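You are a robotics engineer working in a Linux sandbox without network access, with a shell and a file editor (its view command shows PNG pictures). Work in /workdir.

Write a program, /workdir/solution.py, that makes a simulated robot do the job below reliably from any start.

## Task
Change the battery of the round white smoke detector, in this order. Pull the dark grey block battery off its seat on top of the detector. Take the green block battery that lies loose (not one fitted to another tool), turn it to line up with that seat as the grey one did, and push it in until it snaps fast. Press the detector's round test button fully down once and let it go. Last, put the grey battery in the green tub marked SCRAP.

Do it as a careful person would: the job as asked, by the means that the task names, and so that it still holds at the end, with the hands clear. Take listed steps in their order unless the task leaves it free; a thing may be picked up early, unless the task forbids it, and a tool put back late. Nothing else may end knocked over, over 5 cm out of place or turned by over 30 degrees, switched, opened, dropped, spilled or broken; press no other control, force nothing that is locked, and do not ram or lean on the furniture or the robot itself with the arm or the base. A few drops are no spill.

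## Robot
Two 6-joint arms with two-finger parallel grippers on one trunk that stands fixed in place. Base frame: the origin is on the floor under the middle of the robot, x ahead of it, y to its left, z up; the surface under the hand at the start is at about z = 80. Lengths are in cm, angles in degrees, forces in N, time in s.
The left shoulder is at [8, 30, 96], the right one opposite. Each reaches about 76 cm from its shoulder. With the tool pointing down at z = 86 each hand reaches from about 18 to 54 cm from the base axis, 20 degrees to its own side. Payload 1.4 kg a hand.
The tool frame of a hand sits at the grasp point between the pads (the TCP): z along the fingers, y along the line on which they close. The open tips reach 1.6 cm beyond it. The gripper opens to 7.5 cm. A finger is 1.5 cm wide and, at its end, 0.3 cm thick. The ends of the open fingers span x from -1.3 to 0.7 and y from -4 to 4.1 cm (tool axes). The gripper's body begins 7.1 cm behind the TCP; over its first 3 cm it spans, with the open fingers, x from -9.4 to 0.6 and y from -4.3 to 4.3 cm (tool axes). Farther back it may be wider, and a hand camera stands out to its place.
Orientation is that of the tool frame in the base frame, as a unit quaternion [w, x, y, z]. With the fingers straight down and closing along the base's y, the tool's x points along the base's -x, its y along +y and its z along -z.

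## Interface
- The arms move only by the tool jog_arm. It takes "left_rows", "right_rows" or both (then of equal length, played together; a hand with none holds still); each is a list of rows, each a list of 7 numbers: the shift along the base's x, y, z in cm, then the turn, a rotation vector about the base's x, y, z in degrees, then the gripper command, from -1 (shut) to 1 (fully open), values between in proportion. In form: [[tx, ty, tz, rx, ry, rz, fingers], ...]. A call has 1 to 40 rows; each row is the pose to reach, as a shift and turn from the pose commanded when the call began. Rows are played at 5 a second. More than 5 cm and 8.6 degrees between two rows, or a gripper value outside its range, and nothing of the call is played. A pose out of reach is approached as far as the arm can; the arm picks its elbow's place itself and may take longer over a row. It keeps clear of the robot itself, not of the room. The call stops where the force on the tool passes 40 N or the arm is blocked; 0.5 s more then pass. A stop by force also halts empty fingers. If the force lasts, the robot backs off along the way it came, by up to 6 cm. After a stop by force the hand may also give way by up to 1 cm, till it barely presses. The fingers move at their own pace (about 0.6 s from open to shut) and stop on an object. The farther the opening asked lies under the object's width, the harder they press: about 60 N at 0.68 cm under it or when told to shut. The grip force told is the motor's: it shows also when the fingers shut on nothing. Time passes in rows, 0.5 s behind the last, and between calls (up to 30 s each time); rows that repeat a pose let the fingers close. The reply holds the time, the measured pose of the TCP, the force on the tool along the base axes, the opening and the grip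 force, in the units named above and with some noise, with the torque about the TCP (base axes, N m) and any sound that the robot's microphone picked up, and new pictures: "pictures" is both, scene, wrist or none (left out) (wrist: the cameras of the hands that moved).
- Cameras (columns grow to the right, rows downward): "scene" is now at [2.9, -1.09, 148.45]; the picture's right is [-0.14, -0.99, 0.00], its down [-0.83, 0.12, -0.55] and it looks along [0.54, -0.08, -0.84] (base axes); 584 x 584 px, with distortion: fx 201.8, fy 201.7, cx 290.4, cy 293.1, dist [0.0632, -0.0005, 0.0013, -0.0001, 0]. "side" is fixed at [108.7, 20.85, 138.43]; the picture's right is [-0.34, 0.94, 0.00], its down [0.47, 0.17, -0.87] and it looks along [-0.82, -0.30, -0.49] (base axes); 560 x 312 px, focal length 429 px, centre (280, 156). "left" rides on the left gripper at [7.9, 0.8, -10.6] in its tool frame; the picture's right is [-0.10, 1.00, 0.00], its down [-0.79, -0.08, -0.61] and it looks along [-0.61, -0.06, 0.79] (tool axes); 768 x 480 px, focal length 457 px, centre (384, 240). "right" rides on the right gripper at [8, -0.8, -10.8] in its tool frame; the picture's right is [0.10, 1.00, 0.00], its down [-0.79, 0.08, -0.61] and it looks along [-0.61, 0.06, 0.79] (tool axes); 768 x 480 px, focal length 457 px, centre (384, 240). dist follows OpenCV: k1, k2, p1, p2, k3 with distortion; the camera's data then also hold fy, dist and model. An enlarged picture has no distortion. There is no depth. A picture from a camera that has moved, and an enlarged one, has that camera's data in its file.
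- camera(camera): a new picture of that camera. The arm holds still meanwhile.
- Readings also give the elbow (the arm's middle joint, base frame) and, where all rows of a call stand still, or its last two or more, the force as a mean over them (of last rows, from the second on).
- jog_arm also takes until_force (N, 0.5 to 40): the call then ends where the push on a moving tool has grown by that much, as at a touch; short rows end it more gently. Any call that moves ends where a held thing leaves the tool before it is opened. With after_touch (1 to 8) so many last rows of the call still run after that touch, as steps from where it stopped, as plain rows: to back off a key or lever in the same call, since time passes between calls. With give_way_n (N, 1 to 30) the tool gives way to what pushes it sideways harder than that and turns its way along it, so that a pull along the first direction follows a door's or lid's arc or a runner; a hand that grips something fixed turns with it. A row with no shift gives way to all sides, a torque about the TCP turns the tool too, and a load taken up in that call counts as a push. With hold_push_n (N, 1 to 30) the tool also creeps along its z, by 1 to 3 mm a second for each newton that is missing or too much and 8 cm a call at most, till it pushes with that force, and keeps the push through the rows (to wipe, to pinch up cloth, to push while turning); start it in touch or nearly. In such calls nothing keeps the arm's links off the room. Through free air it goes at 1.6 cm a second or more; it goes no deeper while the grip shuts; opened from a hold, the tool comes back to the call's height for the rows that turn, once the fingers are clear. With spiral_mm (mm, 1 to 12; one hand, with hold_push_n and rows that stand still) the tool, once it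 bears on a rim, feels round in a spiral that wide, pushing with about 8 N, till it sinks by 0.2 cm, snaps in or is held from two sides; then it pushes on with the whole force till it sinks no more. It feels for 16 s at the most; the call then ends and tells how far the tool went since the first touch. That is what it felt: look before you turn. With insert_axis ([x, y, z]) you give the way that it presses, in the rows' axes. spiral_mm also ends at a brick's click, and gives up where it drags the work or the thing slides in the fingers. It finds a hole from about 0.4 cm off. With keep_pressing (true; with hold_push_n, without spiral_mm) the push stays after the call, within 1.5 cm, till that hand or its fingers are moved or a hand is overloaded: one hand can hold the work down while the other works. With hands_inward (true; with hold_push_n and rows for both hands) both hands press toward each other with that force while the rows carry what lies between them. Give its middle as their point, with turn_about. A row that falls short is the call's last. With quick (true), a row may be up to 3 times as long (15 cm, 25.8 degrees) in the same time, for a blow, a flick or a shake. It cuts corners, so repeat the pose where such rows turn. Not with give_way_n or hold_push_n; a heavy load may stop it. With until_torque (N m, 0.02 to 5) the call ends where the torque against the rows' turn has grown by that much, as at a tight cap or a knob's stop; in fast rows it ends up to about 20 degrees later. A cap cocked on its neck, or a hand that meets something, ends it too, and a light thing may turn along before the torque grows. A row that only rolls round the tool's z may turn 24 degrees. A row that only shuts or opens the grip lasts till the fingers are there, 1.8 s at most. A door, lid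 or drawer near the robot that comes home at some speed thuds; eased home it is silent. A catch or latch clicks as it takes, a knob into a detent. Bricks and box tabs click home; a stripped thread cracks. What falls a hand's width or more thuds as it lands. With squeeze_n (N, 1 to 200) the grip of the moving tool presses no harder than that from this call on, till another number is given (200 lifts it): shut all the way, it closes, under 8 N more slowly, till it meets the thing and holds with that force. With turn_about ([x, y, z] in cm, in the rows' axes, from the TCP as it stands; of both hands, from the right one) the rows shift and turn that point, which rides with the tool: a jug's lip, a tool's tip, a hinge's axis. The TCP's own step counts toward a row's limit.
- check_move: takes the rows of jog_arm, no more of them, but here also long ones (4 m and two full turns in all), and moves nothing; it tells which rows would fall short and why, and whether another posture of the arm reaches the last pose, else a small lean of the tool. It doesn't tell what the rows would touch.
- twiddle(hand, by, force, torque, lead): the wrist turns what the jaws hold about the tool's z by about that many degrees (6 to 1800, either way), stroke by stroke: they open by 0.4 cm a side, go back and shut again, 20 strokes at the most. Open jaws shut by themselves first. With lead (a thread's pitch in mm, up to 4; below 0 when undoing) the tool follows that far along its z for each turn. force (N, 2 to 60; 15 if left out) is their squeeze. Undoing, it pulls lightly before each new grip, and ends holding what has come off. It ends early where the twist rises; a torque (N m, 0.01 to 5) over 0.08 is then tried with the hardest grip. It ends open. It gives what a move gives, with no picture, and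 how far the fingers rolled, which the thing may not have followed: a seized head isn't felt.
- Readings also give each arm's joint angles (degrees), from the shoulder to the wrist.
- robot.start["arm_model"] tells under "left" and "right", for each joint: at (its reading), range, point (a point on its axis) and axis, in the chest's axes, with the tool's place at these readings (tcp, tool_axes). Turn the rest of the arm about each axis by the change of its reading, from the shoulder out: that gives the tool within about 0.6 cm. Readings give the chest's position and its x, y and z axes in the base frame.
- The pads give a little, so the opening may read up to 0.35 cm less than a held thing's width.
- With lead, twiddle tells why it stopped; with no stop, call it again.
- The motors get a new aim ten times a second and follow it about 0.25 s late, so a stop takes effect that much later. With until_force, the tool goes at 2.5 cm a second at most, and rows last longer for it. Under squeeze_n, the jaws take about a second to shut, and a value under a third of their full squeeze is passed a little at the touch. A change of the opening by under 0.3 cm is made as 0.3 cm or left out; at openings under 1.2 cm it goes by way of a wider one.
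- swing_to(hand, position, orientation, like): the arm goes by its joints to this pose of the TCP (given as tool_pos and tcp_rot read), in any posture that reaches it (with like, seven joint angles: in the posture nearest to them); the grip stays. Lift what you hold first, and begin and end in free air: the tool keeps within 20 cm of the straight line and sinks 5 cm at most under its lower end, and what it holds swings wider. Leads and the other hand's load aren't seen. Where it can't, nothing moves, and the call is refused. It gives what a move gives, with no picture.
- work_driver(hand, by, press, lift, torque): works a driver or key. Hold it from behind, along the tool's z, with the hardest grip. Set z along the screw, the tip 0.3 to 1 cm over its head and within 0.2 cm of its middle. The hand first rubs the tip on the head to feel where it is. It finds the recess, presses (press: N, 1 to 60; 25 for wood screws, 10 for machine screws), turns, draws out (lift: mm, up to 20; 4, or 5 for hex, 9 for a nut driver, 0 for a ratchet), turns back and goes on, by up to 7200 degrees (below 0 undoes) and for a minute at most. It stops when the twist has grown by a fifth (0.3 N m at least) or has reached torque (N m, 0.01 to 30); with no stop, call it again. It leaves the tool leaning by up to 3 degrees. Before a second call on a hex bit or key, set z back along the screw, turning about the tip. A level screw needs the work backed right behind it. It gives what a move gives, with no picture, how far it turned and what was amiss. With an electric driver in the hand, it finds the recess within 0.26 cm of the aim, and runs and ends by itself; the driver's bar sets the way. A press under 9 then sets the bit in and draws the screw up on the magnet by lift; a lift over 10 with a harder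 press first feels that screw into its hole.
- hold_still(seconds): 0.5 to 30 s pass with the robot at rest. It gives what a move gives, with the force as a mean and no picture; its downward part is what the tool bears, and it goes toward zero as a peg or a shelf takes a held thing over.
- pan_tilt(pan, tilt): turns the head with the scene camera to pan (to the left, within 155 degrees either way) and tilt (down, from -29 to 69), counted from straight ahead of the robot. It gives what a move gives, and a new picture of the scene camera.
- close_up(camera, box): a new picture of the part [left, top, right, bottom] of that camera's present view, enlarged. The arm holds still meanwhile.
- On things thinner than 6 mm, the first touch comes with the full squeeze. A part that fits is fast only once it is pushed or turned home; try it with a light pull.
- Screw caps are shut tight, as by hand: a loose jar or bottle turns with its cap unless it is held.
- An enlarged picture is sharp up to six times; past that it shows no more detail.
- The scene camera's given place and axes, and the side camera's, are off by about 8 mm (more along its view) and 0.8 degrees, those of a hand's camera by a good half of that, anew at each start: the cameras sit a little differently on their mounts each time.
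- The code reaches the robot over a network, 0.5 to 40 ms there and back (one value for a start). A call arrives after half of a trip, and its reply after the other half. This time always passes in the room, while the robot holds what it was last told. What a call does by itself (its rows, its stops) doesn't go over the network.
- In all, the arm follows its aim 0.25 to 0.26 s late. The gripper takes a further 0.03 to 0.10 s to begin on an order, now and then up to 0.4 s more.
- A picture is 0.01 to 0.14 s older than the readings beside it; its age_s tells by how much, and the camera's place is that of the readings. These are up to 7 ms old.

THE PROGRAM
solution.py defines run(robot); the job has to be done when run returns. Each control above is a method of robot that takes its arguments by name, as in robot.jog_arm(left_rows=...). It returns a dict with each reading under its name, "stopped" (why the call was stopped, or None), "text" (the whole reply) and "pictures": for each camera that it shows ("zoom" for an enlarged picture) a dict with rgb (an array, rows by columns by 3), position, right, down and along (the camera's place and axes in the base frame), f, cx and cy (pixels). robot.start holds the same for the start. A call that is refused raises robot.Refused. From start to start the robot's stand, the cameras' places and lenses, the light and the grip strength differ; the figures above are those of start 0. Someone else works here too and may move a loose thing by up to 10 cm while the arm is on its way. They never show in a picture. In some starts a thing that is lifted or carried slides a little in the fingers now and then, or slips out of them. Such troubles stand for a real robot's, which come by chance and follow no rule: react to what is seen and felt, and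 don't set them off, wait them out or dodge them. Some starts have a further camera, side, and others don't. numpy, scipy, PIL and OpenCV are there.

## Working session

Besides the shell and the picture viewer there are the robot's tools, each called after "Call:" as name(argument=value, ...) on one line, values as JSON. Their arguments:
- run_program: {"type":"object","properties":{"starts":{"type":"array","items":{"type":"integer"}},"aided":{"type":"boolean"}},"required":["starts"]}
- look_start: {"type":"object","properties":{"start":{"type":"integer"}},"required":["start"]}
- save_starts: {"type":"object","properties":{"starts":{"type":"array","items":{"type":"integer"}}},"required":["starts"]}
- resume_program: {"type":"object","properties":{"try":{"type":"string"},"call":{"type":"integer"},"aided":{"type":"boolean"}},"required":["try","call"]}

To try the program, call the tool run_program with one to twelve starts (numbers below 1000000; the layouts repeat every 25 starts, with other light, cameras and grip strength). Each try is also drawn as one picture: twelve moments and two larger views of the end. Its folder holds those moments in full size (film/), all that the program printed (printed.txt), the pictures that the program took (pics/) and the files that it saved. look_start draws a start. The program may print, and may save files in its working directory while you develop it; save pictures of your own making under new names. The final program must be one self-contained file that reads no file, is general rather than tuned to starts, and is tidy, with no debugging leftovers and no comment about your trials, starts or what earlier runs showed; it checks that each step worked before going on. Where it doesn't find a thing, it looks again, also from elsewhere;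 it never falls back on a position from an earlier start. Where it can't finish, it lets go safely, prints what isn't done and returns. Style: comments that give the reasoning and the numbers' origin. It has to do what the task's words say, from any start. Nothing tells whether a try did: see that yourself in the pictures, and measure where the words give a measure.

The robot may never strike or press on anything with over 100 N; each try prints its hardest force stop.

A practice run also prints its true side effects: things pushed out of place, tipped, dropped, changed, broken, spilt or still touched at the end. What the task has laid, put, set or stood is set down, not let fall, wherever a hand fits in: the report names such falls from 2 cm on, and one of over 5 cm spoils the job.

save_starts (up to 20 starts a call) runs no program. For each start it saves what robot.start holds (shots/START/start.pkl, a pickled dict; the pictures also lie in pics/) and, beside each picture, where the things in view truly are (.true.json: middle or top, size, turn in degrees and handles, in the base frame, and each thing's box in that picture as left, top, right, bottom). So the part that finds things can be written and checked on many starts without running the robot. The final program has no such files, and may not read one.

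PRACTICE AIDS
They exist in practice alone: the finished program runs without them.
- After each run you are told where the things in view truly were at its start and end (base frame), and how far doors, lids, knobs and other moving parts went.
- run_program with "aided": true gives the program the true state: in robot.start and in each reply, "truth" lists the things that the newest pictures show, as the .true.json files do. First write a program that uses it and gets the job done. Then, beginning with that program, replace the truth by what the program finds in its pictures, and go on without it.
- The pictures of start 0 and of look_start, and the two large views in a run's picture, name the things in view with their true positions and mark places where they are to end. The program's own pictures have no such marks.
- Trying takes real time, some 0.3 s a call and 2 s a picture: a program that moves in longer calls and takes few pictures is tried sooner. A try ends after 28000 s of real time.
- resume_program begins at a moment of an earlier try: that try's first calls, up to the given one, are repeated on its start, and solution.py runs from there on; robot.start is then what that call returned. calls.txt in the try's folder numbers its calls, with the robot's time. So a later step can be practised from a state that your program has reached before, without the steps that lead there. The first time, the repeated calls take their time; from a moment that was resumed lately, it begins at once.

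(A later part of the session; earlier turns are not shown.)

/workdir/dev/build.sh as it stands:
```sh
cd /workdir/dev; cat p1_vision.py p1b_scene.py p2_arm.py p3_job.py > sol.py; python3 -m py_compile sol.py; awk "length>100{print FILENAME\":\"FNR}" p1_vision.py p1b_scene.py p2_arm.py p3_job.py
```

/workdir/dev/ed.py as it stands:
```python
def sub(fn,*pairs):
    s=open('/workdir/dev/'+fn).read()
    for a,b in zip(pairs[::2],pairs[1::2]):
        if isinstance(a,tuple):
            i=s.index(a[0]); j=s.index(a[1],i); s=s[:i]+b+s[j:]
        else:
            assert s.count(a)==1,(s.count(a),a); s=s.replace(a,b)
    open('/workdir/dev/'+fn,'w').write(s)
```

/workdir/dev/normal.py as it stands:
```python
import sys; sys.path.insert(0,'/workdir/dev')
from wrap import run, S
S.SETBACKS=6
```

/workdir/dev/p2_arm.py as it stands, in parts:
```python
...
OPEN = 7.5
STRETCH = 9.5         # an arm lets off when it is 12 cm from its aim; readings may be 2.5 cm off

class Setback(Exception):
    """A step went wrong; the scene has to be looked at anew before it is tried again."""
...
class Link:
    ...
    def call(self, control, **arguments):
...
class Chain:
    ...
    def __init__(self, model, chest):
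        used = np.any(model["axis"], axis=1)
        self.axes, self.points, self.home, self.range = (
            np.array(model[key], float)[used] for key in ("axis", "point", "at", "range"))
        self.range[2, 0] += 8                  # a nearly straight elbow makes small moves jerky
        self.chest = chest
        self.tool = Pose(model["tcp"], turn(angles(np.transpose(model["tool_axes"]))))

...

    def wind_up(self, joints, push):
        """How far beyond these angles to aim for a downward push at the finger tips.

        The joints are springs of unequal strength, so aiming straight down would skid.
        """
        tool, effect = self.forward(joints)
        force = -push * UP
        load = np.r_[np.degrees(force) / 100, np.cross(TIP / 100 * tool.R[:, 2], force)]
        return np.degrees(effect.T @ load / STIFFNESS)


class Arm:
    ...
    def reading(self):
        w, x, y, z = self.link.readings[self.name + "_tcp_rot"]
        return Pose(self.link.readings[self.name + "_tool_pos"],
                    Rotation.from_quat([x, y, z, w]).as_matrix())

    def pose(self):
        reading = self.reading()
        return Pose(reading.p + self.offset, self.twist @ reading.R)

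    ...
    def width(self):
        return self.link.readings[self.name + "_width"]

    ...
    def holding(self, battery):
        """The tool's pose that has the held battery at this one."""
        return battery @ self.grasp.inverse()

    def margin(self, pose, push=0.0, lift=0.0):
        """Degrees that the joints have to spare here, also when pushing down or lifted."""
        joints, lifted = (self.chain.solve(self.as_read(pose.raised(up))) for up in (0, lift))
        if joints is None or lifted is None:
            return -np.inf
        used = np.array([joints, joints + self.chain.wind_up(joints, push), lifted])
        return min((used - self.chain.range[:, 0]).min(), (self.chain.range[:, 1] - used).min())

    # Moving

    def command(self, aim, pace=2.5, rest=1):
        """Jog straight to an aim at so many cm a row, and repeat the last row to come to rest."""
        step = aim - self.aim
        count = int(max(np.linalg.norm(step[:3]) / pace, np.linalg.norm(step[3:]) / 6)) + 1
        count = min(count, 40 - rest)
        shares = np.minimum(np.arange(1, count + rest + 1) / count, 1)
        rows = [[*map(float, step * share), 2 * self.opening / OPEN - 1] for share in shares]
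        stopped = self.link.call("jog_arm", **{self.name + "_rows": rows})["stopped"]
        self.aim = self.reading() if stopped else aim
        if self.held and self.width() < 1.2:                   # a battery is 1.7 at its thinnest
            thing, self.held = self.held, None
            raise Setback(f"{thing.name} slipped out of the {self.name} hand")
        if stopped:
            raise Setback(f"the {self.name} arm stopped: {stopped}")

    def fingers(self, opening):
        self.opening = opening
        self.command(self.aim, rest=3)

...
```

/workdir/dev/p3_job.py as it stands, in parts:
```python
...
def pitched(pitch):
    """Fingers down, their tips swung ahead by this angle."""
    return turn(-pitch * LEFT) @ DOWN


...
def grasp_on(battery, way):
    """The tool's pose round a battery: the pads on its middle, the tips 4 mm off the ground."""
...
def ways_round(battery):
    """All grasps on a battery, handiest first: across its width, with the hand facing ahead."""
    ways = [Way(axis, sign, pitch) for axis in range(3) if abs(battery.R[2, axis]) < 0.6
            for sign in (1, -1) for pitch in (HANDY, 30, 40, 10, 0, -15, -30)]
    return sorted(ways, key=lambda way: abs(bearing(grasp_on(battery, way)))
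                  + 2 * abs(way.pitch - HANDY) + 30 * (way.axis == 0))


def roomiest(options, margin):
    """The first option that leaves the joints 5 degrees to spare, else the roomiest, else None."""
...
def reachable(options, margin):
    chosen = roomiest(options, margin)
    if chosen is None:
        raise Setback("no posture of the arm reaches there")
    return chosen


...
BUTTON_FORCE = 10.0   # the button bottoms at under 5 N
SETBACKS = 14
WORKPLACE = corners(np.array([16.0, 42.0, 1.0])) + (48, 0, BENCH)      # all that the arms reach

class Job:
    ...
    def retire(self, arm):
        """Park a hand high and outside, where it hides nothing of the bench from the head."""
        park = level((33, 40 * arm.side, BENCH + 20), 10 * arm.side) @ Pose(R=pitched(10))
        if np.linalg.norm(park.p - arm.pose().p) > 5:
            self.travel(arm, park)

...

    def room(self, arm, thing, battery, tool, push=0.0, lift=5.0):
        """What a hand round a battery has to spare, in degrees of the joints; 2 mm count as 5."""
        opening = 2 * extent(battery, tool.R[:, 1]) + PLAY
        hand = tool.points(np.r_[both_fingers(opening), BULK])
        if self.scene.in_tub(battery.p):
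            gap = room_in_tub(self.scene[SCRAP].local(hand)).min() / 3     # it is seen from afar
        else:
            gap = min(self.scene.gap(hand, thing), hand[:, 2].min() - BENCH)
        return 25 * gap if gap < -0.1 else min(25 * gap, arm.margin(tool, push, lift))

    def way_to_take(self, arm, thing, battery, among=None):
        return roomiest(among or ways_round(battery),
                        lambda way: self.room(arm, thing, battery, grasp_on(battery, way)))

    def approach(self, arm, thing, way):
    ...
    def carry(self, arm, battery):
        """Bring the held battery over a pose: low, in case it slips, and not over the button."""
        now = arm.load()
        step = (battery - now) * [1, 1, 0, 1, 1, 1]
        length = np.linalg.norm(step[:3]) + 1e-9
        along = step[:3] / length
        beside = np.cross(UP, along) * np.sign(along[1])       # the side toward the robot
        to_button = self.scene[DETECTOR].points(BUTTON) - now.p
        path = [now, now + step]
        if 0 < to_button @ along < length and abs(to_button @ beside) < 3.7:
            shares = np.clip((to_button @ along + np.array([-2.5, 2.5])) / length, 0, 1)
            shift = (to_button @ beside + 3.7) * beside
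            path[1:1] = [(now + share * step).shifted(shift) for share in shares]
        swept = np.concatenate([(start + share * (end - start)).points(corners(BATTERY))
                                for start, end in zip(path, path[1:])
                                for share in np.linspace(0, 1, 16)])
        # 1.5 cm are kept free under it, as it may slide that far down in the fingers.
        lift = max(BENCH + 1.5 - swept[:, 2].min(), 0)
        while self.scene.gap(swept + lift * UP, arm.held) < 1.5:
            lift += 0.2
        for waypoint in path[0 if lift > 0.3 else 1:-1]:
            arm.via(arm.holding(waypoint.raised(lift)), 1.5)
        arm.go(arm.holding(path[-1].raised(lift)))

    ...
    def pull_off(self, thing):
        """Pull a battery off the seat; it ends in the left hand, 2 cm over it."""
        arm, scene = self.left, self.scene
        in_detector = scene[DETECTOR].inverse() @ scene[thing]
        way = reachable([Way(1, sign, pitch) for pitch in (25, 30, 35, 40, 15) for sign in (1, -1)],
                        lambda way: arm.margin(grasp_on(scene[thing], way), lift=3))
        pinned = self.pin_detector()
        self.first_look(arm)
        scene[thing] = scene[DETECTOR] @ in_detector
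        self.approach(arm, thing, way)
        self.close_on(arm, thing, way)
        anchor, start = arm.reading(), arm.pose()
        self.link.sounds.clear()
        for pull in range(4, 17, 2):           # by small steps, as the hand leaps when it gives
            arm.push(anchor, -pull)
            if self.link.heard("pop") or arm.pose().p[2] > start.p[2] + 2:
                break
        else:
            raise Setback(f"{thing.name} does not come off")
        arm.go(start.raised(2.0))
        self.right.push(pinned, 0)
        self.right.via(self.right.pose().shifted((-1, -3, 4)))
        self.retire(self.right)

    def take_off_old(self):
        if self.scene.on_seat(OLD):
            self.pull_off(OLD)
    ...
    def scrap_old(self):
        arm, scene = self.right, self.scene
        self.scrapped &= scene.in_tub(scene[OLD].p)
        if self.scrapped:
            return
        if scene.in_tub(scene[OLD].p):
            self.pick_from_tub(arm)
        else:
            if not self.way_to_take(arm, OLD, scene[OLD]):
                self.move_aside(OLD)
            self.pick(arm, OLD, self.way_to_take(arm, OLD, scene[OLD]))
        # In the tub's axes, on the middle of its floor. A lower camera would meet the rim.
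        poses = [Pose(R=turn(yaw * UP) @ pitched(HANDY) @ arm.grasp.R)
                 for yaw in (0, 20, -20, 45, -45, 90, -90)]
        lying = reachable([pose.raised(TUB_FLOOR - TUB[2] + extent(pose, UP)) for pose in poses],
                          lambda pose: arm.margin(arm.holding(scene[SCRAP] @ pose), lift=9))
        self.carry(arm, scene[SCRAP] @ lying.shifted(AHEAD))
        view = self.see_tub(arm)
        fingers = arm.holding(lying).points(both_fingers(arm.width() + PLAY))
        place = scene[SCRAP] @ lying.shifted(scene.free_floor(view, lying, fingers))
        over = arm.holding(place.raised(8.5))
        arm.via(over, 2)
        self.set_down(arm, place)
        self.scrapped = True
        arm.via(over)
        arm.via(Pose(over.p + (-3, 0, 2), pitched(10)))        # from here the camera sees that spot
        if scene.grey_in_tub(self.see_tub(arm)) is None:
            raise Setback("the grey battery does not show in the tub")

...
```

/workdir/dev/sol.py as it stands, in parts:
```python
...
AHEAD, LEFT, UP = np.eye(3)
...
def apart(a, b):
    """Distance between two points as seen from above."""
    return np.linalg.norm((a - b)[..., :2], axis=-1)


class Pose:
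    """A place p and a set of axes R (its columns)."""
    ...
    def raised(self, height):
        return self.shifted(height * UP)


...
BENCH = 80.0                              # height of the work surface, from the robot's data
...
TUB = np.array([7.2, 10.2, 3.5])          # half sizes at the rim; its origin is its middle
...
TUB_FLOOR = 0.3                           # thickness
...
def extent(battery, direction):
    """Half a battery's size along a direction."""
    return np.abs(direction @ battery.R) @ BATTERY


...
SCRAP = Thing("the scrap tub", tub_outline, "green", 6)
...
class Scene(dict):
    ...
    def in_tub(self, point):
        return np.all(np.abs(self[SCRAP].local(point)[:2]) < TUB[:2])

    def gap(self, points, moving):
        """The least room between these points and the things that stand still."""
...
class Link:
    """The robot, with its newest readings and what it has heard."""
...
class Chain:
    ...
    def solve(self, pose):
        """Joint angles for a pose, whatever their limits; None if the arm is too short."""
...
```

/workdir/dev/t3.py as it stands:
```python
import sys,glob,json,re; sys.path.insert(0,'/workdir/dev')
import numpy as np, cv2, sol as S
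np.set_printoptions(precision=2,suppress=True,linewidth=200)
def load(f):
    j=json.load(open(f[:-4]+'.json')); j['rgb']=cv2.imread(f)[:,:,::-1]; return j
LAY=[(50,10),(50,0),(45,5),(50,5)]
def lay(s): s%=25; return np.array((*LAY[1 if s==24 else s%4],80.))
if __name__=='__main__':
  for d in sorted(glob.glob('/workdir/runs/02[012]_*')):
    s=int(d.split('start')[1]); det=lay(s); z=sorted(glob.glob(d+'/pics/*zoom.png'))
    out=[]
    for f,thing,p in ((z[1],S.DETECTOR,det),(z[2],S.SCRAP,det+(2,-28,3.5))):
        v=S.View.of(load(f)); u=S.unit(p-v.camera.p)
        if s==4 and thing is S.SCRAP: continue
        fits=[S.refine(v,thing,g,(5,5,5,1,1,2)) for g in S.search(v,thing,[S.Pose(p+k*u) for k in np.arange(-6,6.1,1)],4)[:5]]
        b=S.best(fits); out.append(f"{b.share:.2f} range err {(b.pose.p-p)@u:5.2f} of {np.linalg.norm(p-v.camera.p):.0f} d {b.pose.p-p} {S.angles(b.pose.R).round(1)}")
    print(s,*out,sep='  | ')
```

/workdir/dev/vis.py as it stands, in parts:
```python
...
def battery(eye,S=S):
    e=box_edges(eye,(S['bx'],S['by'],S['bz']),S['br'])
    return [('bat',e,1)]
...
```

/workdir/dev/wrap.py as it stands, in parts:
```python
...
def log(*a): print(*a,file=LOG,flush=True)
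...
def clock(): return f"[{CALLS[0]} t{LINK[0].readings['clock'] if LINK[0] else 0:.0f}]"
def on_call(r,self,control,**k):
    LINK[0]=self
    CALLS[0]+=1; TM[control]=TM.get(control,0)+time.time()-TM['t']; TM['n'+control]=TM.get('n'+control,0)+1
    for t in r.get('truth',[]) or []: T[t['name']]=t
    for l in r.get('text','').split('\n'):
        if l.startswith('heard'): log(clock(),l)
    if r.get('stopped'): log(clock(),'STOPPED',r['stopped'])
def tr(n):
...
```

```bash
cd /workdir/dev; cat > t12.py <<'E'
from t3 import *
import pickle,time
s0=pickle.load(open('/workdir/shots/0/start.pkl','rb'))
class R: start=s0
L,Rr=S.Arm(S.Link(R),'left'),S.Arm(S.Link(R),'right')
def e(arm,p):
    q=arm.chain.solve(p); return '  -  ' if q is None else f'{q[2]:3.0f}/{q[3]:2.0f}'
for det in LAY:
    d=np.array([*det,80.]); print(det)
    for name,arm,b,hs in (('seat',L,d+(0,2,3.95),(0,2.2,4.5)),('green',L,d+(0,13,.85),(0,4.5,10)),('parkL',L,d+(-2,-10,.85),(0,3,6)),('parkL2',L,d+(-8,-10,.85),(0,3,6)),('parkR',Rr,d+(-2,-10,.85),(0,4.5,9.5)),('parkR2',Rr,d+(-8,-10,.85),(0,4.5,9.5)),('tub',Rr,d+(5,-28,1.15),(0,4.5,9.5))):
        print('  ',name.ljust(7),' | '.join(f'p{p}: '+' '.join(e(arm,S.grasp_on(S.Pose(b),S.Way(1,1,p)).raised(h)) for h in hs) for p in (22,30,40)))
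t=time.time(); [L.chain.solve(S.Pose((50,5,86),S.pitched(22))) for _ in range(50)]; print((time.time()-t)/50)
E
python3 t12.py; grep -h "carry \['left'" ../runs/034_*/log.txt | cut -c1-70 | awk 'NR%2==1' | head
```

```text
(50, 10)
   seat    p22:  82/39  79/43  75/48 | p30:  94/26  91/30  88/35 | p40: 107/ 9 105/13 102/18
   green   p22:  97/27  92/36  83/47 | p30: 108/13 103/22  96/34 | p40: 120/-5 116/ 5 109/17
   parkL   p22:  65/45  61/50  56/56 | p30:  78/31  75/37  71/43 | p40:  91/15  89/21  86/26
   parkL2  p22:  85/37  81/43  77/49 | p30:  94/26  91/32  87/38 | p40: 104/12 102/18  99/24
   parkR   p22:  65/45  59/53  47/65 | p30:  78/31  73/40  65/50 | p40:  91/15  87/24  81/33
   parkR2  p22:  85/37  79/46  71/56 | p30:  94/26  89/35  82/45 | p40: 104/12 100/21  94/31
   tub     p22:  75/37  69/46  59/56 | p30:  88/22  83/31  76/41 | p40: 102/ 4  99/12  92/22
(50, 0)
   seat    p22:  59/51  55/55  50/60 | p30:  74/36  71/41  67/45 | p40:  88/20  86/24  83/28
   green   p22:  87/32  82/41  73/52 | p30:  98/19  94/28  86/39 | p40: 111/ 2 107/11 100/22
   parkL   p22:   -     -     -   | p30:  35/55  25/63   -   | p40:  59/34  55/40  50/46
   parkL2  p22:  48/56  42/63  32/71 | p30:  62/44  58/49  52/56 | p40:  75/30  72/35  68/41
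   parkR   p22:  89/32  84/41  75/51 | p30:  99/19  95/28  88/38 | p40: 111/ 3 108/12 101/23
   parkR2  p22: 105/26 100/35  93/46 | p30: 114/15 110/24 103/35 | p40: 125/-0 121/10 114/21
   tub     p22:  81/34  76/42  67/53 | p30:  94/19  89/27  82/37 | p40: 108/ 0 104/ 9  98/19
(45, 5)
   seat    p22:  89/38  86/42  82/47 | p30:  99/26  97/30  93/35 | p40: 111/11 108/15 106/20
   green   p22: 108/23 103/33  95/44 | p30: 118/11 113/21 105/33 | p40: 129/-6 125/ 5 117/18
   parkL   p22:  66/46  62/52  57/58 | p30:  78/35  74/40  70/46 | p40:  89/21  87/26  83/32
   parkL2  p22:  83/41  79/46  75/52 | p30:  91/31  88/37  84/43 | p40: 100/20  97/26  94/31
   parkR   p22:  94/32  89/41  81/51 | p30: 103/21  98/30  91/40 | p40: 113/ 6 110/15 103/26
   parkR2  p22: 108/28 103/37  95/48 | p30: 115/18 111/28 104/39 | p40: 124/ 5 120/15 113/27
   tub     p22:  97/27  92/36  84/47 | p30: 108/14 103/23  96/33 | p40: 120/-4 116/ 6 110/17
(50, 5)
   seat    p22:  73/44  69/48  65/53 | p30:  85/30  83/34  79/39 | p40:  99/14  97/18  94/22
   green   p22:  93/29  88/38  79/49 | p30: 104/15 100/24  92/36 | p40: 116/-2 113/ 7 106/19
   parkL   p22:  45/55  39/62  27/71 | p30:  62/40  58/46  53/52 | p40:  78/24  75/29  71/34
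   parkL2  p22:  70/45  66/51  61/57 | p30:  80/34  77/39  73/45 | p40:  91/20  89/26  85/31
   parkR   p22:  79/38  73/46  64/56 | p30:  90/25  86/33  78/43 | p40: 102/ 9  99/17  92/27
   parkR2  p22:  96/31  91/40  83/50 | p30: 105/20 101/29  94/40 | p40: 115/ 6 111/15 105/26
   tub     p22:  79/35  73/43  64/54 | p30:  92/20  87/28  80/38 | p40: 106/ 1 102/10  96/20
0.00097775936126709
[39 t54] carry ['left', '[43.44 -5.36 80.85] [0.  0.  0.6]']
[89 t108] carry ['left', '[45.4   7.63 83.95] [0.  0.  0.8]']
[62 t77] carry ['left', '[50.16  5.69 83.95] [0.  0.  0.3]']
[62 t78] carry ['left', '[48.78 10.91 83.95] [ 0.   0.  -2.7]']
[69 t84] carry ['left', '[50.54  0.62 83.95] [0. 0. 1.]']
[61 t78] carry ['left', '[46.57  6.62 83.95] [ 0.   0.  -0.4]']
[61 t77] carry ['left', '[48.66 12.7  83.95] [0.  0.  0.5]']
```

```bash
cd /workdir/dev && python3 - <<'E'
from ed import sub
sub('p2_arm.py',
'''        self.range[2, 0] += 8                  # a nearly straight elbow makes small moves jerky
''','''        self.range[ELBOW, 0] = STRAIGHT + 8
''',
'''STRETCH = 9.5 ''','''ELBOW, STRAIGHT = 2, 14.0                                # that joint, and its angle when stretched
STRETCH = 9.5 ''',
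'''    def wind_up(self, joints, push):''','''    def elbow(self, pose):
        joints = self.solve(pose)
        return STRAIGHT if joints is None else joints[ELBOW]

    def wind_up(self, joints, push):''',
'''        """Degrees that the joints have to spare here, also when pushing down or lifted."""
''','''        """Degrees that the joints have to spare here, also when pushing down or lifted.

        The elbow's count a quarter, as the arm is unsteady well before it is straight.
        """
''',
'''        return min((used - self.chain.range[:, 0]).min(), (self.chain.range[:, 1] - used).min())
''','''        spare = np.minimum(used - self.chain.range[:, 0], self.chain.range[:, 1] - used)
        spare[:, ELBOW] /= 4
        return spare.min()
''',
('''    def command(self, aim, pace=2.5, rest=1):''','''    def fingers(self, opening):'''),
'''    def paced(self, step, pace):
        """The shares of a straight step that its rows reach: at most pace cm and 6 degrees apart.

        If a nearly straight elbow turns fast, the hand strays from its reading by several
        centimetres for a second or two. At 0.7 degrees a row it does not, however straight.
        """
        shares = np.linspace(0, 1, 17)
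        elbow = np.array([self.chain.elbow(self.aim + share * step) for share in shares])
        allowed = np.interp(np.minimum(elbow[1:], elbow[:-1]), (25, 45, 70), (0.7, 2, 5))
        even = max(np.linalg.norm(step[:3]) / pace, np.linalg.norm(step[3:]) / 6) * np.diff(shares)
        rows = np.r_[0, np.cumsum(np.maximum(even, np.abs(np.diff(elbow)) / allowed))]
        return np.interp(np.linspace(0, rows[-1], int(rows[-1]) + 2)[1:], rows, shares)

    def command(self, aim, pace=2.5, rest=1):
        """Jog straight to an aim, and repeat the last row to come to rest."""
        step = aim - self.aim
        path = [self.aim + share * step for share in self.paced(step, pace)] + rest * [aim]
        while path:
            leg, path = path[:40], path[40:]
            rows = [[*map(float, pose - self.aim), 2 * self.opening / OPEN - 1] for pose in leg]
            stopped = self.link.call("jog_arm", **{self.name + "_rows": rows})["stopped"]
            self.aim = self.reading() if stopped else leg[-1]
            if self.held and self.width() < 1.2:               # a battery is 1.7 at its thinnest
                thing, self.held = self.held, None
                raise Setback(f"{thing.name} slipped out of the {self.name} hand")
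            if stopped:
                raise Setback(f"the {self.name} arm stopped: {stopped}")

''')
sub('p3_job.py',
'''        return roomiest(among or ways_round(battery),
                        lambda way: self.room(arm, thing, battery, grasp_on(battery, way)))
''','''        def room(way):
            return self.room(arm, thing, battery, grasp_on(battery, way), lift=RIM_LIFT)

        return roomiest(among or ways_round(battery), room)
''',
'''    def room(self, arm, thing, battery, tool, push=0.0, lift=5.0):''','''    def room(self, arm, thing, battery, tool, lift=5.0):''',
'''arm.margin(tool, push, lift))''','''arm.margin(tool, lift=lift))''',
'''SETBACKS = 14
''','''RIM_LIFT = 10.0       # takes a battery over the tub's rim with 3 cm to spare
SETBACKS = 14
''',
'''        # 1.5 cm are kept free under it, as it may slide that far down in the fingers.
        lift = max(BENCH + 1.5 - swept[:, 2].min(), 0)
        while self.scene.gap(swept + lift * UP, arm.held) < 1.5:
            lift += 0.2
        for waypoint in path[0 if lift > 0.3 else 1:-1]:
''','''        # It may slide down by 1.5 cm in the fingers; the tub would be dragged along unfelt.
        clear = 3.0 if self.scene.in_tub(now.p) or self.scene.in_tub(battery.p) else 1.5
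        lift = max(BENCH + clear - swept[:, 2].min(), 0)
        while self.scene.gap(swept + lift * UP, arm.held) < clear:
            lift += 0.2
        for waypoint in path[0 if lift > 0.3 else 1:-1]:
''',
'''        lying = reachable([pose.raised(TUB_FLOOR - TUB[2] + extent(pose, UP)) for pose in poses],
                          lambda pose: arm.margin(arm.holding(scene[SCRAP] @ pose), lift=9))
''','''        lying = reachable([pose.raised(TUB_FLOOR - TUB[2] + extent(pose, UP)) for pose in poses],
                          lambda pose: arm.margin(arm.holding(scene[SCRAP] @ pose), lift=RIM_LIFT))
''',
'''        self.retire(self.right)

    def take_off_old''','''        self.retire(self.right)
        self.right.aligned = False             # its readings were set right for a slanting hand

    def take_off_old''')
sub('wrap.py',
'''    for t in r.get('truth',[]) or []: T[t['name']]=t
''','''    for t in r.get('truth',[]) or []: T[t['name']]=t
    for n in ('left','right'):
        if n+'_rows' in k and n+'_joint angles' in r and r[n+'_joint angles'][3]<42: log(clock(),'    elbow',n,r[n+'_joint angles'][3],r[n+'_tool_pos'],len(k[n+'_rows']))
''')
E
sh build.sh; cd ..; cp dev/normal.py solution.py
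```

```text
(no output)
```

Call:
run_program(starts=[4,19,20,21,22,24], aided=true)

```text
start 4: the program ran to its end; ended at 195 s after 145 calls; force stops 0; side effects: none; picture: runs/041_start4/film.png
truly, at the start (base frame, cm): smoke detector middle [50.0, 10.0, 81.5], turned 0.0 degrees; smoke detector test button middle [50.0, 7.8, 83.4], slid to -0.0 (shut 0.0, open 0.4); grey block battery middle [50.0, 12.0, 83.9], turned 0.0 degrees; green offcut tub middle [52.0, -18.0, 83.5], turned -90.0 degrees; green block battery middle [50.0, 23.0, 80.8], turned 0.0 degrees; pipe offcut middle [49.2, -21.0, 81.1], turned -81.0 degrees; pipe offcut middle [52.2, -20.9, 81.1], turned -63.0 degrees; pipe offcut middle [49.2, -14.0, 81.1], turned -90.0 degrees; pipe offcut middle [52.2, -13.9, 81.1], turned -72.0 degrees; pipe offcut middle [55.2, -13.9, 81.1], turned -54.0 degrees; oak moulding middle [67.0, -39.0, 84.0], turned -90.0 degrees; fixing batten middle [68.0, 37.0, 82.2], turned -90.0 degrees; skirting sample middle [67.5, -16.0, 85.9], turned -90.0 degrees; stud offcut middle [68.0, 12.0, 83.1], turned -90.0 degrees; claw hammer middle [80.8, 31.3, 81.6], turned -90.0 degrees; glue gun trigger middle [74.1, -55.4, 88.5], slid to -0.0 (shut 0.0, open 1.2)
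truly, at the end (base frame, cm): smoke detector middle [49.9, 10.2, 81.5], turned 0.0 degrees; smoke detector test button middle [49.9, 8.0, 83.4], slid to -0.0 (shut 0.0, open 0.4); grey block battery middle [55.2, -18.5, 81.2], turned 0.0 degrees; green offcut tub middle [52.0, -18.0, 83.5], turned -90.0 degrees; pipe offcut middle [49.2, -21.0, 81.2], turned -81.0 degrees; pipe offcut middle [52.2, -20.9, 81.2], turned -63.0 degrees; green block battery middle [49.9, 12.2, 83.9], turned 0.0 degrees; pipe offcut middle [49.2, -14.0, 81.2], turned -90.0 degrees; oak moulding middle [67.0, -39.0, 84.0], turned -90.0 degrees; fixing batten middle [68.0, 37.0, 82.2], turned -90.0 degrees; pipe offcut middle [52.2, -13.9, 81.2], turned -72.0 degrees; sunk screw head middle [68.0, 27.0, 84.4], turned to -0.0 degrees (shut 0.0, open 360.0); pipe offcut middle [55.1, -13.8, 81.2], turned -54.0 degrees; glue gun trigger middle [74.1, -55.4, 88.5], slid to -0.0 (shut 0.0, open 1.2); glue gun switch middle [75.0, -57.0, 94.9], turned to -8.0 degrees (shut -8.0, open 8.0); proud nail middle [68.0, 12.0, 87.3], slid to 0.0 (shut 0.0, open 1.6)
truly, parts that move: smoke detector test button slides from 0 (shut) to 4 (open) mm: -0 at the start, -0 to 4 on the way, -0 at the end; glue gun trigger slides from 0 (shut) to 12 (open) mm: -0 at the start, -0 to -0 on the way, -0 at the end; glue gun switch turns from -8 (shut) to 8 (open) degrees: -8 at the start, -8 to -8 on the way, -8 at the end; middle screw head turns from 0 (shut) to 360 (open) degrees: -0 at the start, -0 to -0 on the way, -0 at the end; left screw head turns from 0 (shut) to 360 (open) degrees: -0 at the start, -0 to -0 on the way, -0 at the end; sunk screw head turns from 0 (shut) to 360 (open) degrees: -0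 at the start, -0 to -0 on the way, -0 at the end; middle screw slides from 0 (shut) to 22 (open) mm: -0 at the start, -0 to -0 on the way, -0 at the end; proud nail slides from 0 (shut) to 16 (open) mm: 0 at the start, 0 to 0 on the way, 0 at the end
done: pull off the grey battery
done: snap in the green battery
done: press the test button
setback: the grey battery is not where it was
done: put the grey battery in the tub

start 19: the program ran to its end; ended at 177 s after 134 calls; force stops 0; side effects: none; picture: runs/041_start19/film.png
truly, at the start (base frame, cm): smoke detector middle [50.0, 5.0, 81.5], turned 0.0 degrees; smoke detector test button middle [50.0, 2.8, 83.4], slid to -0.0 (shut 0.0, open 0.4); grey block battery middle [50.0, 7.0, 83.9], turned 0.0 degrees; green offcut tub middle [52.0, -23.0, 83.5], turned -90.0 degrees; pipe offcut middle [49.2, -26.0, 81.1], turned -81.0 degrees; pipe offcut middle [52.2, -25.9, 81.1], turned -63.0 degrees; pipe offcut middle [49.2, -19.0, 81.1], turned -90.0 degrees; green block battery middle [50.0, 18.0, 80.8], turned 0.0 degrees; pipe offcut middle [52.2, -18.9, 81.1], turned -72.0 degrees; pipe offcut middle [55.2, -18.9, 81.1], turned -54.0 degrees; fixing batten middle [68.0, 32.0, 82.2], turned -90.0 degrees; skirting sample middle [67.5, -21.0, 85.9], turned -90.0 degrees; oak moulding middle [67.0, -44.0, 84.0], turned -90.0 degrees; stud offcut middle [68.0, 7.0, 83.1], turned -90.0 degrees; claw hammer middle [80.8, 26.3, 81.6], turned -90.0 degrees; dowel joint block middle [81.0, -25.0, 82.0], turned -90.0 degrees
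truly, at the end (base frame, cm): smoke detector middle [49.6, 5.4, 81.5], turned 2.0 degrees; smoke detector test button middle [49.7, 3.2, 83.4], slid to -0.0 (shut 0.0, open 0.4); grey block battery middle [55.0, -23.1, 81.2], turned -1.0 degrees; green offcut tub middle [52.0, -23.0, 83.5], turned -90.0 degrees; pipe offcut middle [49.2, -26.0, 81.1], turned -81.0 degrees; pipe offcut middle [52.2, -25.9, 81.1], turned -63.0 degrees; pipe offcut middle [49.2, -19.0, 81.1], turned -90.0 degrees; pipe offcut middle [52.2, -18.9, 81.1], turned -72.0 degrees; pipe offcut middle [55.2, -18.9, 81.1], turned -54.0 degrees; oak moulding middle [67.0, -44.0, 84.0], turned -90.0 degrees; green block battery middle [49.5, 7.4, 83.9], turned 1.0 degrees; fixing batten middle [68.0, 32.0, 82.2], turned -90.0 degrees; sunk screw head middle [68.0, 22.0, 84.4], turned to -0.0 degrees (shut 0.0, open 360.0); skirting sample middle [67.5, -21.0, 85.9], turned -90.0 degrees; glue gun trigger middle [74.1, -60.4, 88.5], slid to -0.0 (shut 0.0, open 1.2); glue gun switch middle [75.0, -62.0, 94.9], turned to -8.0 degrees (shut -8.0, open 8.0)
truly, parts that move: smoke detector test button slides from 0 (shut) to 4 (open) mm: -0 at the start, -0 to 4 on the way, -0 at the end; fluted dowel slides from 0 (shut) to 25 (open) mm: 0 at the start, 0 to 0 on the way, 0 at the end; left screw head turns from 0 (shut) to 360 (open) degrees: -0 at the start, -0 to -0 on the way, -0 at the end; middle screw head turns from 0 (shut) to 360 (open) degrees: -0 at the start, -0 to -0 on the way, -0 at the end; sunk screw head turns from 0 (shut) to 360 (open) degrees: -0 at the start, -0 to -0 on the way, -0 at the end; middle screw slides from 0 (shut) to 22 (open) mm: -0 at the start, -0 to -0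 on the way, -0 at the end; proud nail slides from 0 (shut) to 16 (open) mm: 0 at the start, 0 to 0 on the way, 0 at the end; left screw slides from 0 (shut) to 22 (open) mm: -0 at the start, -0 to -0 on the way, -0 at the end
done: pull off the grey battery
done: snap in the green battery
done: press the test button
done: put the grey battery in the tub

start 20: the program ran to its end; ended at 184 s after 134 calls; force stops 0; side effects: none; picture: runs/041_start20/film.png
truly, at the start (base frame, cm): smoke detector middle [50.0, 10.0, 81.5], turned 0.0 degrees; smoke detector test button middle [50.0, 7.8, 83.4], slid to -0.0 (shut 0.0, open 0.4); grey block battery middle [50.0, 12.0, 83.9], turned 0.0 degrees; green offcut tub middle [52.0, -18.0, 83.5], turned -90.0 degrees; green block battery middle [50.0, 23.0, 80.8], turned 0.0 degrees; pipe offcut middle [49.2, -21.0, 81.1], turned -81.0 degrees; pipe offcut middle [52.2, -20.9, 81.1], turned -63.0 degrees; pipe offcut middle [49.2, -14.0, 81.1], turned -90.0 degrees; pipe offcut middle [52.2, -13.9, 81.1], turned -72.0 degrees; pipe offcut middle [55.2, -13.9, 81.1], turned -54.0 degrees; middle screw head middle [68.0, 37.0, 86.6], turned to -0.0 degrees (shut 0.0, open 360.0); fixing batten middle [68.0, 37.0, 82.2], turned -90.0 degrees; oak moulding middle [67.0, -39.0, 84.0], turned -90.0 degrees; left screw head middle [68.0, 47.0, 86.6], turned to -0.0 degrees (shut 0.0, open 360.0); skirting sample middle [67.5, -16.0, 85.9], turned -90.0 degrees; proud nail middle [68.0, 12.0, 87.3], slid to 0.0 (shut 0.0, open 1.6)
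truly, at the end (base frame, cm): smoke detector middle [49.8, 10.3, 81.5], turned 1.0 degrees; smoke detector test button middle [49.9, 8.1, 83.4], slid to -0.0 (shut 0.0, open 0.4); grey block battery middle [54.9, -18.1, 81.2], turned 0.0 degrees; green offcut tub middle [52.0, -18.0, 83.5], turned -90.0 degrees; pipe offcut middle [49.2, -21.0, 81.2], turned -81.0 degrees; pipe offcut middle [52.2, -20.9, 81.1], turned -63.0 degrees; green block battery middle [49.8, 12.3, 83.9], turned 1.0 degrees; pipe offcut middle [49.2, -14.0, 81.2], turned -90.0 degrees; pipe offcut middle [52.2, -13.9, 81.2], turned -72.0 degrees; middle screw head middle [68.0, 37.0, 86.6], turned to -0.0 degrees (shut 0.0, open 360.0); oak moulding middle [67.0, -39.0, 84.0], turned -90.0 degrees; left screw head middle [68.0, 47.0, 86.6], turned to -0.0 degrees (shut 0.0, open 360.0); pipe offcut middle [55.2, -13.8, 81.1], turned -53.0 degrees; fixing batten middle [68.0, 37.0, 82.2], turned -90.0 degrees; sunk screw head middle [68.0, 27.0, 84.4], turned to -0.0 degrees (shut 0.0, open 360.0)
truly, parts that move: smoke detector test button slides from 0 (shut) to 4 (open) mm: -0 at the start, -0 to 4 on the way, -0 at the end; middle screw head turns from 0 (shut) to 360 (open) degrees: -0 at the start, -0 to -0 on the way, -0 at the end; left screw head turns from 0 (shut) to 360 (open) degrees: -0 at the start, -0 to -0 on the way, -0 at the end; proud nail slides from 0 (shut) to 16 (open) mm: 0 at the start, 0 to 0 on the way, 0 at the end; fluted dowel slides from 0 (shut) to 25 (open) mm: 0 at the start, 0 to 0 on the way, 0 at the end; left screw slides from 0 (shut) to 22 (open) mm: -0 at the start, -0 to -0 on the way, -0 at the end; sunk screw head turns from 0 (shut) to 360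 (open) degrees: -0 at the start, -0 to -0 on the way, -0 at the end; middle screw slides from 0 (shut) to 22 (open) mm: -0 at the start, -0 to -0 on the way, -0 at the end
done: pull off the grey battery
done: snap in the green battery
done: press the test button
done: put the grey battery in the tub

start 21: the program ran to its end; ended at 171 s after 129 calls; force stops 0; side effects: none; picture: runs/041_start21/film.png
truly, at the start (base frame, cm): smoke detector middle [50.0, 0.0, 81.5], turned 0.0 degrees; smoke detector test button middle [50.0, -2.2, 83.4], slid to -0.0 (shut 0.0, open 0.4); grey block battery middle [50.0, 2.0, 83.9], turned 0.0 degrees; green offcut tub middle [52.0, -28.0, 83.5], turned -90.0 degrees; pipe offcut middle [49.2, -31.0, 81.1], turned -81.0 degrees; pipe offcut middle [49.2, -24.0, 81.1], turned -90.0 degrees; pipe offcut middle [52.2, -30.9, 81.1], turned -63.0 degrees; pipe offcut middle [52.2, -23.9, 81.1], turned -72.0 degrees; pipe offcut middle [55.2, -23.9, 81.1], turned -54.0 degrees; green block battery middle [50.0, 13.0, 80.8], turned 0.0 degrees; fixing batten middle [68.0, 27.0, 82.2], turned -90.0 degrees; skirting sample middle [67.5, -26.0, 85.9], turned -90.0 degrees; oak moulding middle [67.0, -49.0, 84.0], turned -90.0 degrees; stud offcut middle [68.0, 2.0, 83.1], turned -90.0 degrees; fluted dowel middle [81.0, -30.0, 85.2], slid to 0.0 (shut 0.0, open 2.5); claw hammer middle [80.8, 21.3, 81.6], turned -90.0 degrees
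truly, at the end (base frame, cm): smoke detector middle [49.9, 0.0, 81.5], turned 0.0 degrees; smoke detector test button middle [49.9, -2.2, 83.4], slid to -0.0 (shut 0.0, open 0.4); grey block battery middle [55.5, -28.1, 81.2], turned -2.0 degrees; green offcut tub middle [52.0, -28.0, 83.5], turned -90.0 degrees; pipe offcut middle [49.2, -31.0, 81.2], turned -81.0 degrees; pipe offcut middle [52.2, -30.9, 81.2], turned -63.0 degrees; pipe offcut middle [49.2, -24.0, 81.2], turned -90.0 degrees; pipe offcut middle [52.2, -23.9, 81.2], turned -72.0 degrees; pipe offcut middle [56.3, -22.4, 81.2], turned -51.0 degrees; oak moulding middle [67.0, -49.0, 84.0], turned -90.0 degrees; fixing batten middle [68.0, 27.0, 82.2], turned -90.0 degrees; skirting sample middle [67.5, -26.0, 85.9], turned -90.0 degrees; sunk screw head middle [68.0, 17.0, 84.4], turned to -0.0 degrees (shut 0.0, open 360.0); green block battery middle [49.9, 2.0, 83.9], turned -1.0 degrees
truly, parts that move: smoke detector test button slides from 0 (shut) to 4 (open) mm: -0 at the start, -0 to 4 on the way, -0 at the end; fluted dowel slides from 0 (shut) to 25 (open) mm: 0 at the start, 0 to 0 on the way, 0 at the end; left screw head turns from 0 (shut) to 360 (open) degrees: -0 at the start, -0 to -0 on the way, -0 at the end; middle screw head turns from 0 (shut) to 360 (open) degrees: -0 at the start, -0 to -0 on the way, -0 at the end; sunk screw head turns from 0 (shut) to 360 (open) degrees: -0 at the start, -0 to -0 on the way, -0 at the end; middle screw slides from 0 (shut) to 22 (open) mm: -0 at the start, -0 to -0 on the way, -0 at the end; proud nail slides from 0 (shut) to 16 (open) mm: 0 at the start, 0 to 0 on the way, 0 at the end; left screw slides from 0 (shut) to 22 (open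) mm: -0 at the start, -0 to -0 on the way, -0 at the end
done: pull off the grey battery
done: snap in the green battery
done: press the test button
done: put the grey battery in the tub

start 22: the program ran to its end; ended at 158 s after 127 calls; force stops 0; side effects: none; picture: runs/041_start22/film.png
truly, at the start (base frame, cm): smoke detector middle [45.0, 5.0, 81.5], turned 0.0 degrees; smoke detector test button middle [45.0, 2.8, 83.4], slid to -0.0 (shut 0.0, open 0.4); grey block battery middle [45.0, 7.0, 83.9], turned 0.0 degrees; green offcut tub middle [47.0, -23.0, 83.5], turned -90.0 degrees; green block battery middle [45.0, 18.0, 80.8], turned 0.0 degrees; pipe offcut middle [44.2, -26.0, 81.1], turned -81.0 degrees; pipe offcut middle [47.2, -25.9, 81.1], turned -63.0 degrees; pipe offcut middle [44.2, -19.0, 81.1], turned -90.0 degrees; pipe offcut middle [47.2, -18.9, 81.1], turned -72.0 degrees; pipe offcut middle [50.2, -18.9, 81.1], turned -54.0 degrees; fixing batten middle [63.0, 32.0, 82.2], turned -90.0 degrees; sunk screw head middle [63.0, 22.0, 84.4], turned to -0.0 degrees (shut 0.0, open 360.0); stud offcut middle [63.0, 7.0, 83.1], turned -90.0 degrees; skirting sample middle [62.5, -21.0, 85.9], turned -90.0 degrees; oak moulding middle [62.0, -44.0, 84.0], turned -90.0 degrees; claw hammer middle [75.8, 26.3, 81.6], turned -90.0 degrees
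truly, at the end (base frame, cm): smoke detector middle [45.1, 5.3, 81.5], turned 0.0 degrees; smoke detector test button middle [45.1, 3.1, 83.4], slid to -0.0 (shut 0.0, open 0.4); grey block battery middle [50.0, -23.1, 81.2], turned -1.0 degrees; green offcut tub middle [47.0, -23.0, 83.5], turned -90.0 degrees; pipe offcut middle [44.2, -26.0, 81.1], turned -81.0 degrees; pipe offcut middle [47.2, -25.9, 81.2], turned -63.0 degrees; pipe offcut middle [44.2, -19.0, 81.1], turned -90.0 degrees; pipe offcut middle [47.2, -18.9, 81.1], turned -72.0 degrees; pipe offcut middle [51.0, -17.9, 81.2], turned -49.0 degrees; oak moulding middle [62.0, -44.0, 84.0], turned -90.0 degrees; fixing batten middle [63.0, 32.0, 82.2], turned -90.0 degrees; sunk screw head middle [63.0, 22.0, 84.4], turned to -0.0 degrees (shut 0.0, open 360.0); green block battery middle [45.1, 7.3, 83.9], turned -1.0 degrees; skirting sample middle [62.5, -21.0, 85.9], turned -90.0 degrees; glue gun trigger middle [69.1, -60.4, 88.5], slid to -0.0 (shut 0.0, open 1.2); glue gun switch middle [70.0, -62.0, 94.9], turned to -8.0 degrees (shut -8.0, open 8.0)
truly, parts that move: smoke detector test button slides from 0 (shut) to 4 (open) mm: -0 at the start, -0 to 4 on the way, -0 at the end; sunk screw head turns from 0 (shut) to 360 (open) degrees: -0 at the start, -0 to -0 on the way, -0 at the end; glue gun trigger slides from 0 (shut) to 12 (open) mm: -0 at the start, -0 to -0 on the way, -0 at the end; glue gun switch turns from -8 (shut) to 8 (open) degrees: -8 at the start, -8 to -8 on the way, -8 at the end; left screw head turns from 0 (shut) to 360 (open) degrees: -0 at the start, -0 to -0 on the way, -0 at the end; middle screw head turns from 0 (shut) to 360 (open) degrees: -0 at the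 start, -0 to -0 on the way, -0 at the end; middle screw slides from 0 (shut) to 22 (open) mm: -0 at the start, -0 to -0 on the way, -0 at the end; proud nail slides from 0 (shut) to 16 (open) mm: 0 at the start, 0 to 0 on the way, 0 at the end
done: pull off the grey battery
done: snap in the green battery
done: press the test button
done: put the grey battery in the tub

start 24: the program ran to its end; ended at 178 s after 136 calls; force stops 0; side effects: none; picture: runs/041_start24/film.png
truly, at the start (base frame, cm): smoke detector middle [50.0, 0.0, 81.5], turned 0.0 degrees; smoke detector test button middle [50.0, -2.2, 83.4], slid to -0.0 (shut 0.0, open 0.4); grey block battery middle [50.0, 2.0, 83.9], turned 0.0 degrees; green offcut tub middle [52.0, -28.0, 83.5], turned -90.0 degrees; pipe offcut middle [49.2, -31.0, 81.1], turned -81.0 degrees; pipe offcut middle [49.2, -24.0, 81.1], turned -90.0 degrees; pipe offcut middle [52.2, -30.9, 81.1], turned -63.0 degrees; pipe offcut middle [52.2, -23.9, 81.1], turned -72.0 degrees; pipe offcut middle [55.2, -23.9, 81.1], turned -54.0 degrees; green block battery middle [50.0, 13.0, 80.8], turned 0.0 degrees; fixing batten middle [68.0, 27.0, 82.2], turned -90.0 degrees; skirting sample middle [67.5, -26.0, 85.9], turned -90.0 degrees; oak moulding middle [67.0, -49.0, 84.0], turned -90.0 degrees; stud offcut middle [68.0, 2.0, 83.1], turned -90.0 degrees; fluted dowel middle [81.0, -30.0, 85.2], slid to 0.0 (shut 0.0, open 2.5); claw hammer middle [80.8, 21.3, 81.6], turned -90.0 degrees
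truly, at the end (base frame, cm): smoke detector middle [50.1, 0.0, 81.5], turned 0.0 degrees; smoke detector test button middle [50.2, -2.2, 83.4], slid to -0.0 (shut 0.0, open 0.4); grey block battery middle [55.2, -28.1, 81.2], turned -1.0 degrees; green offcut tub middle [52.0, -28.0, 83.5], turned -90.0 degrees; pipe offcut middle [49.2, -31.0, 81.2], turned -81.0 degrees; pipe offcut middle [52.2, -30.9, 81.2], turned -63.0 degrees; pipe offcut middle [49.2, -24.0, 81.2], turned -90.0 degrees; pipe offcut middle [52.2, -23.9, 81.2], turned -72.0 degrees; pipe offcut middle [55.2, -23.3, 81.1], turned -52.0 degrees; oak moulding middle [67.0, -49.0, 84.0], turned -90.0 degrees; fixing batten middle [68.0, 27.0, 82.2], turned -90.0 degrees; skirting sample middle [67.5, -26.0, 85.9], turned -90.0 degrees; green block battery middle [50.1, 2.0, 83.9], turned 0.0 degrees; sunk screw head middle [68.0, 17.0, 84.4], turned to -0.0 degrees (shut 0.0, open 360.0)
truly, parts that move: smoke detector test button slides from 0 (shut) to 4 (open) mm: -0 at the start, -0 to 4 on the way, -0 at the end; fluted dowel slides from 0 (shut) to 25 (open) mm: 0 at the start, 0 to 0 on the way, 0 at the end; left screw head turns from 0 (shut) to 360 (open) degrees: -0 at the start, -0 to -0 on the way, -0 at the end; middle screw head turns from 0 (shut) to 360 (open) degrees: -0 at the start, -0 to -0 on the way, -0 at the end; sunk screw head turns from 0 (shut) to 360 (open) degrees: -0 at the start, -0 to -0 on the way, -0 at the end; middle screw slides from 0 (shut) to 22 (open) mm: -0 at the start, -0 to -0 on the way, -0 at the end; proud nail slides from 0 (shut) to 16 (open) mm: 0 at the start, 0 to 0 on the way, 0 at the end; left screw slides from 0 (shut) to 22 (open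) mm: -0 at the start, -0 to -0 on the way, -0 at the end
done: pull off the grey battery
done: snap in the green battery
done: press the test button
done: put the grey battery in the tub
```

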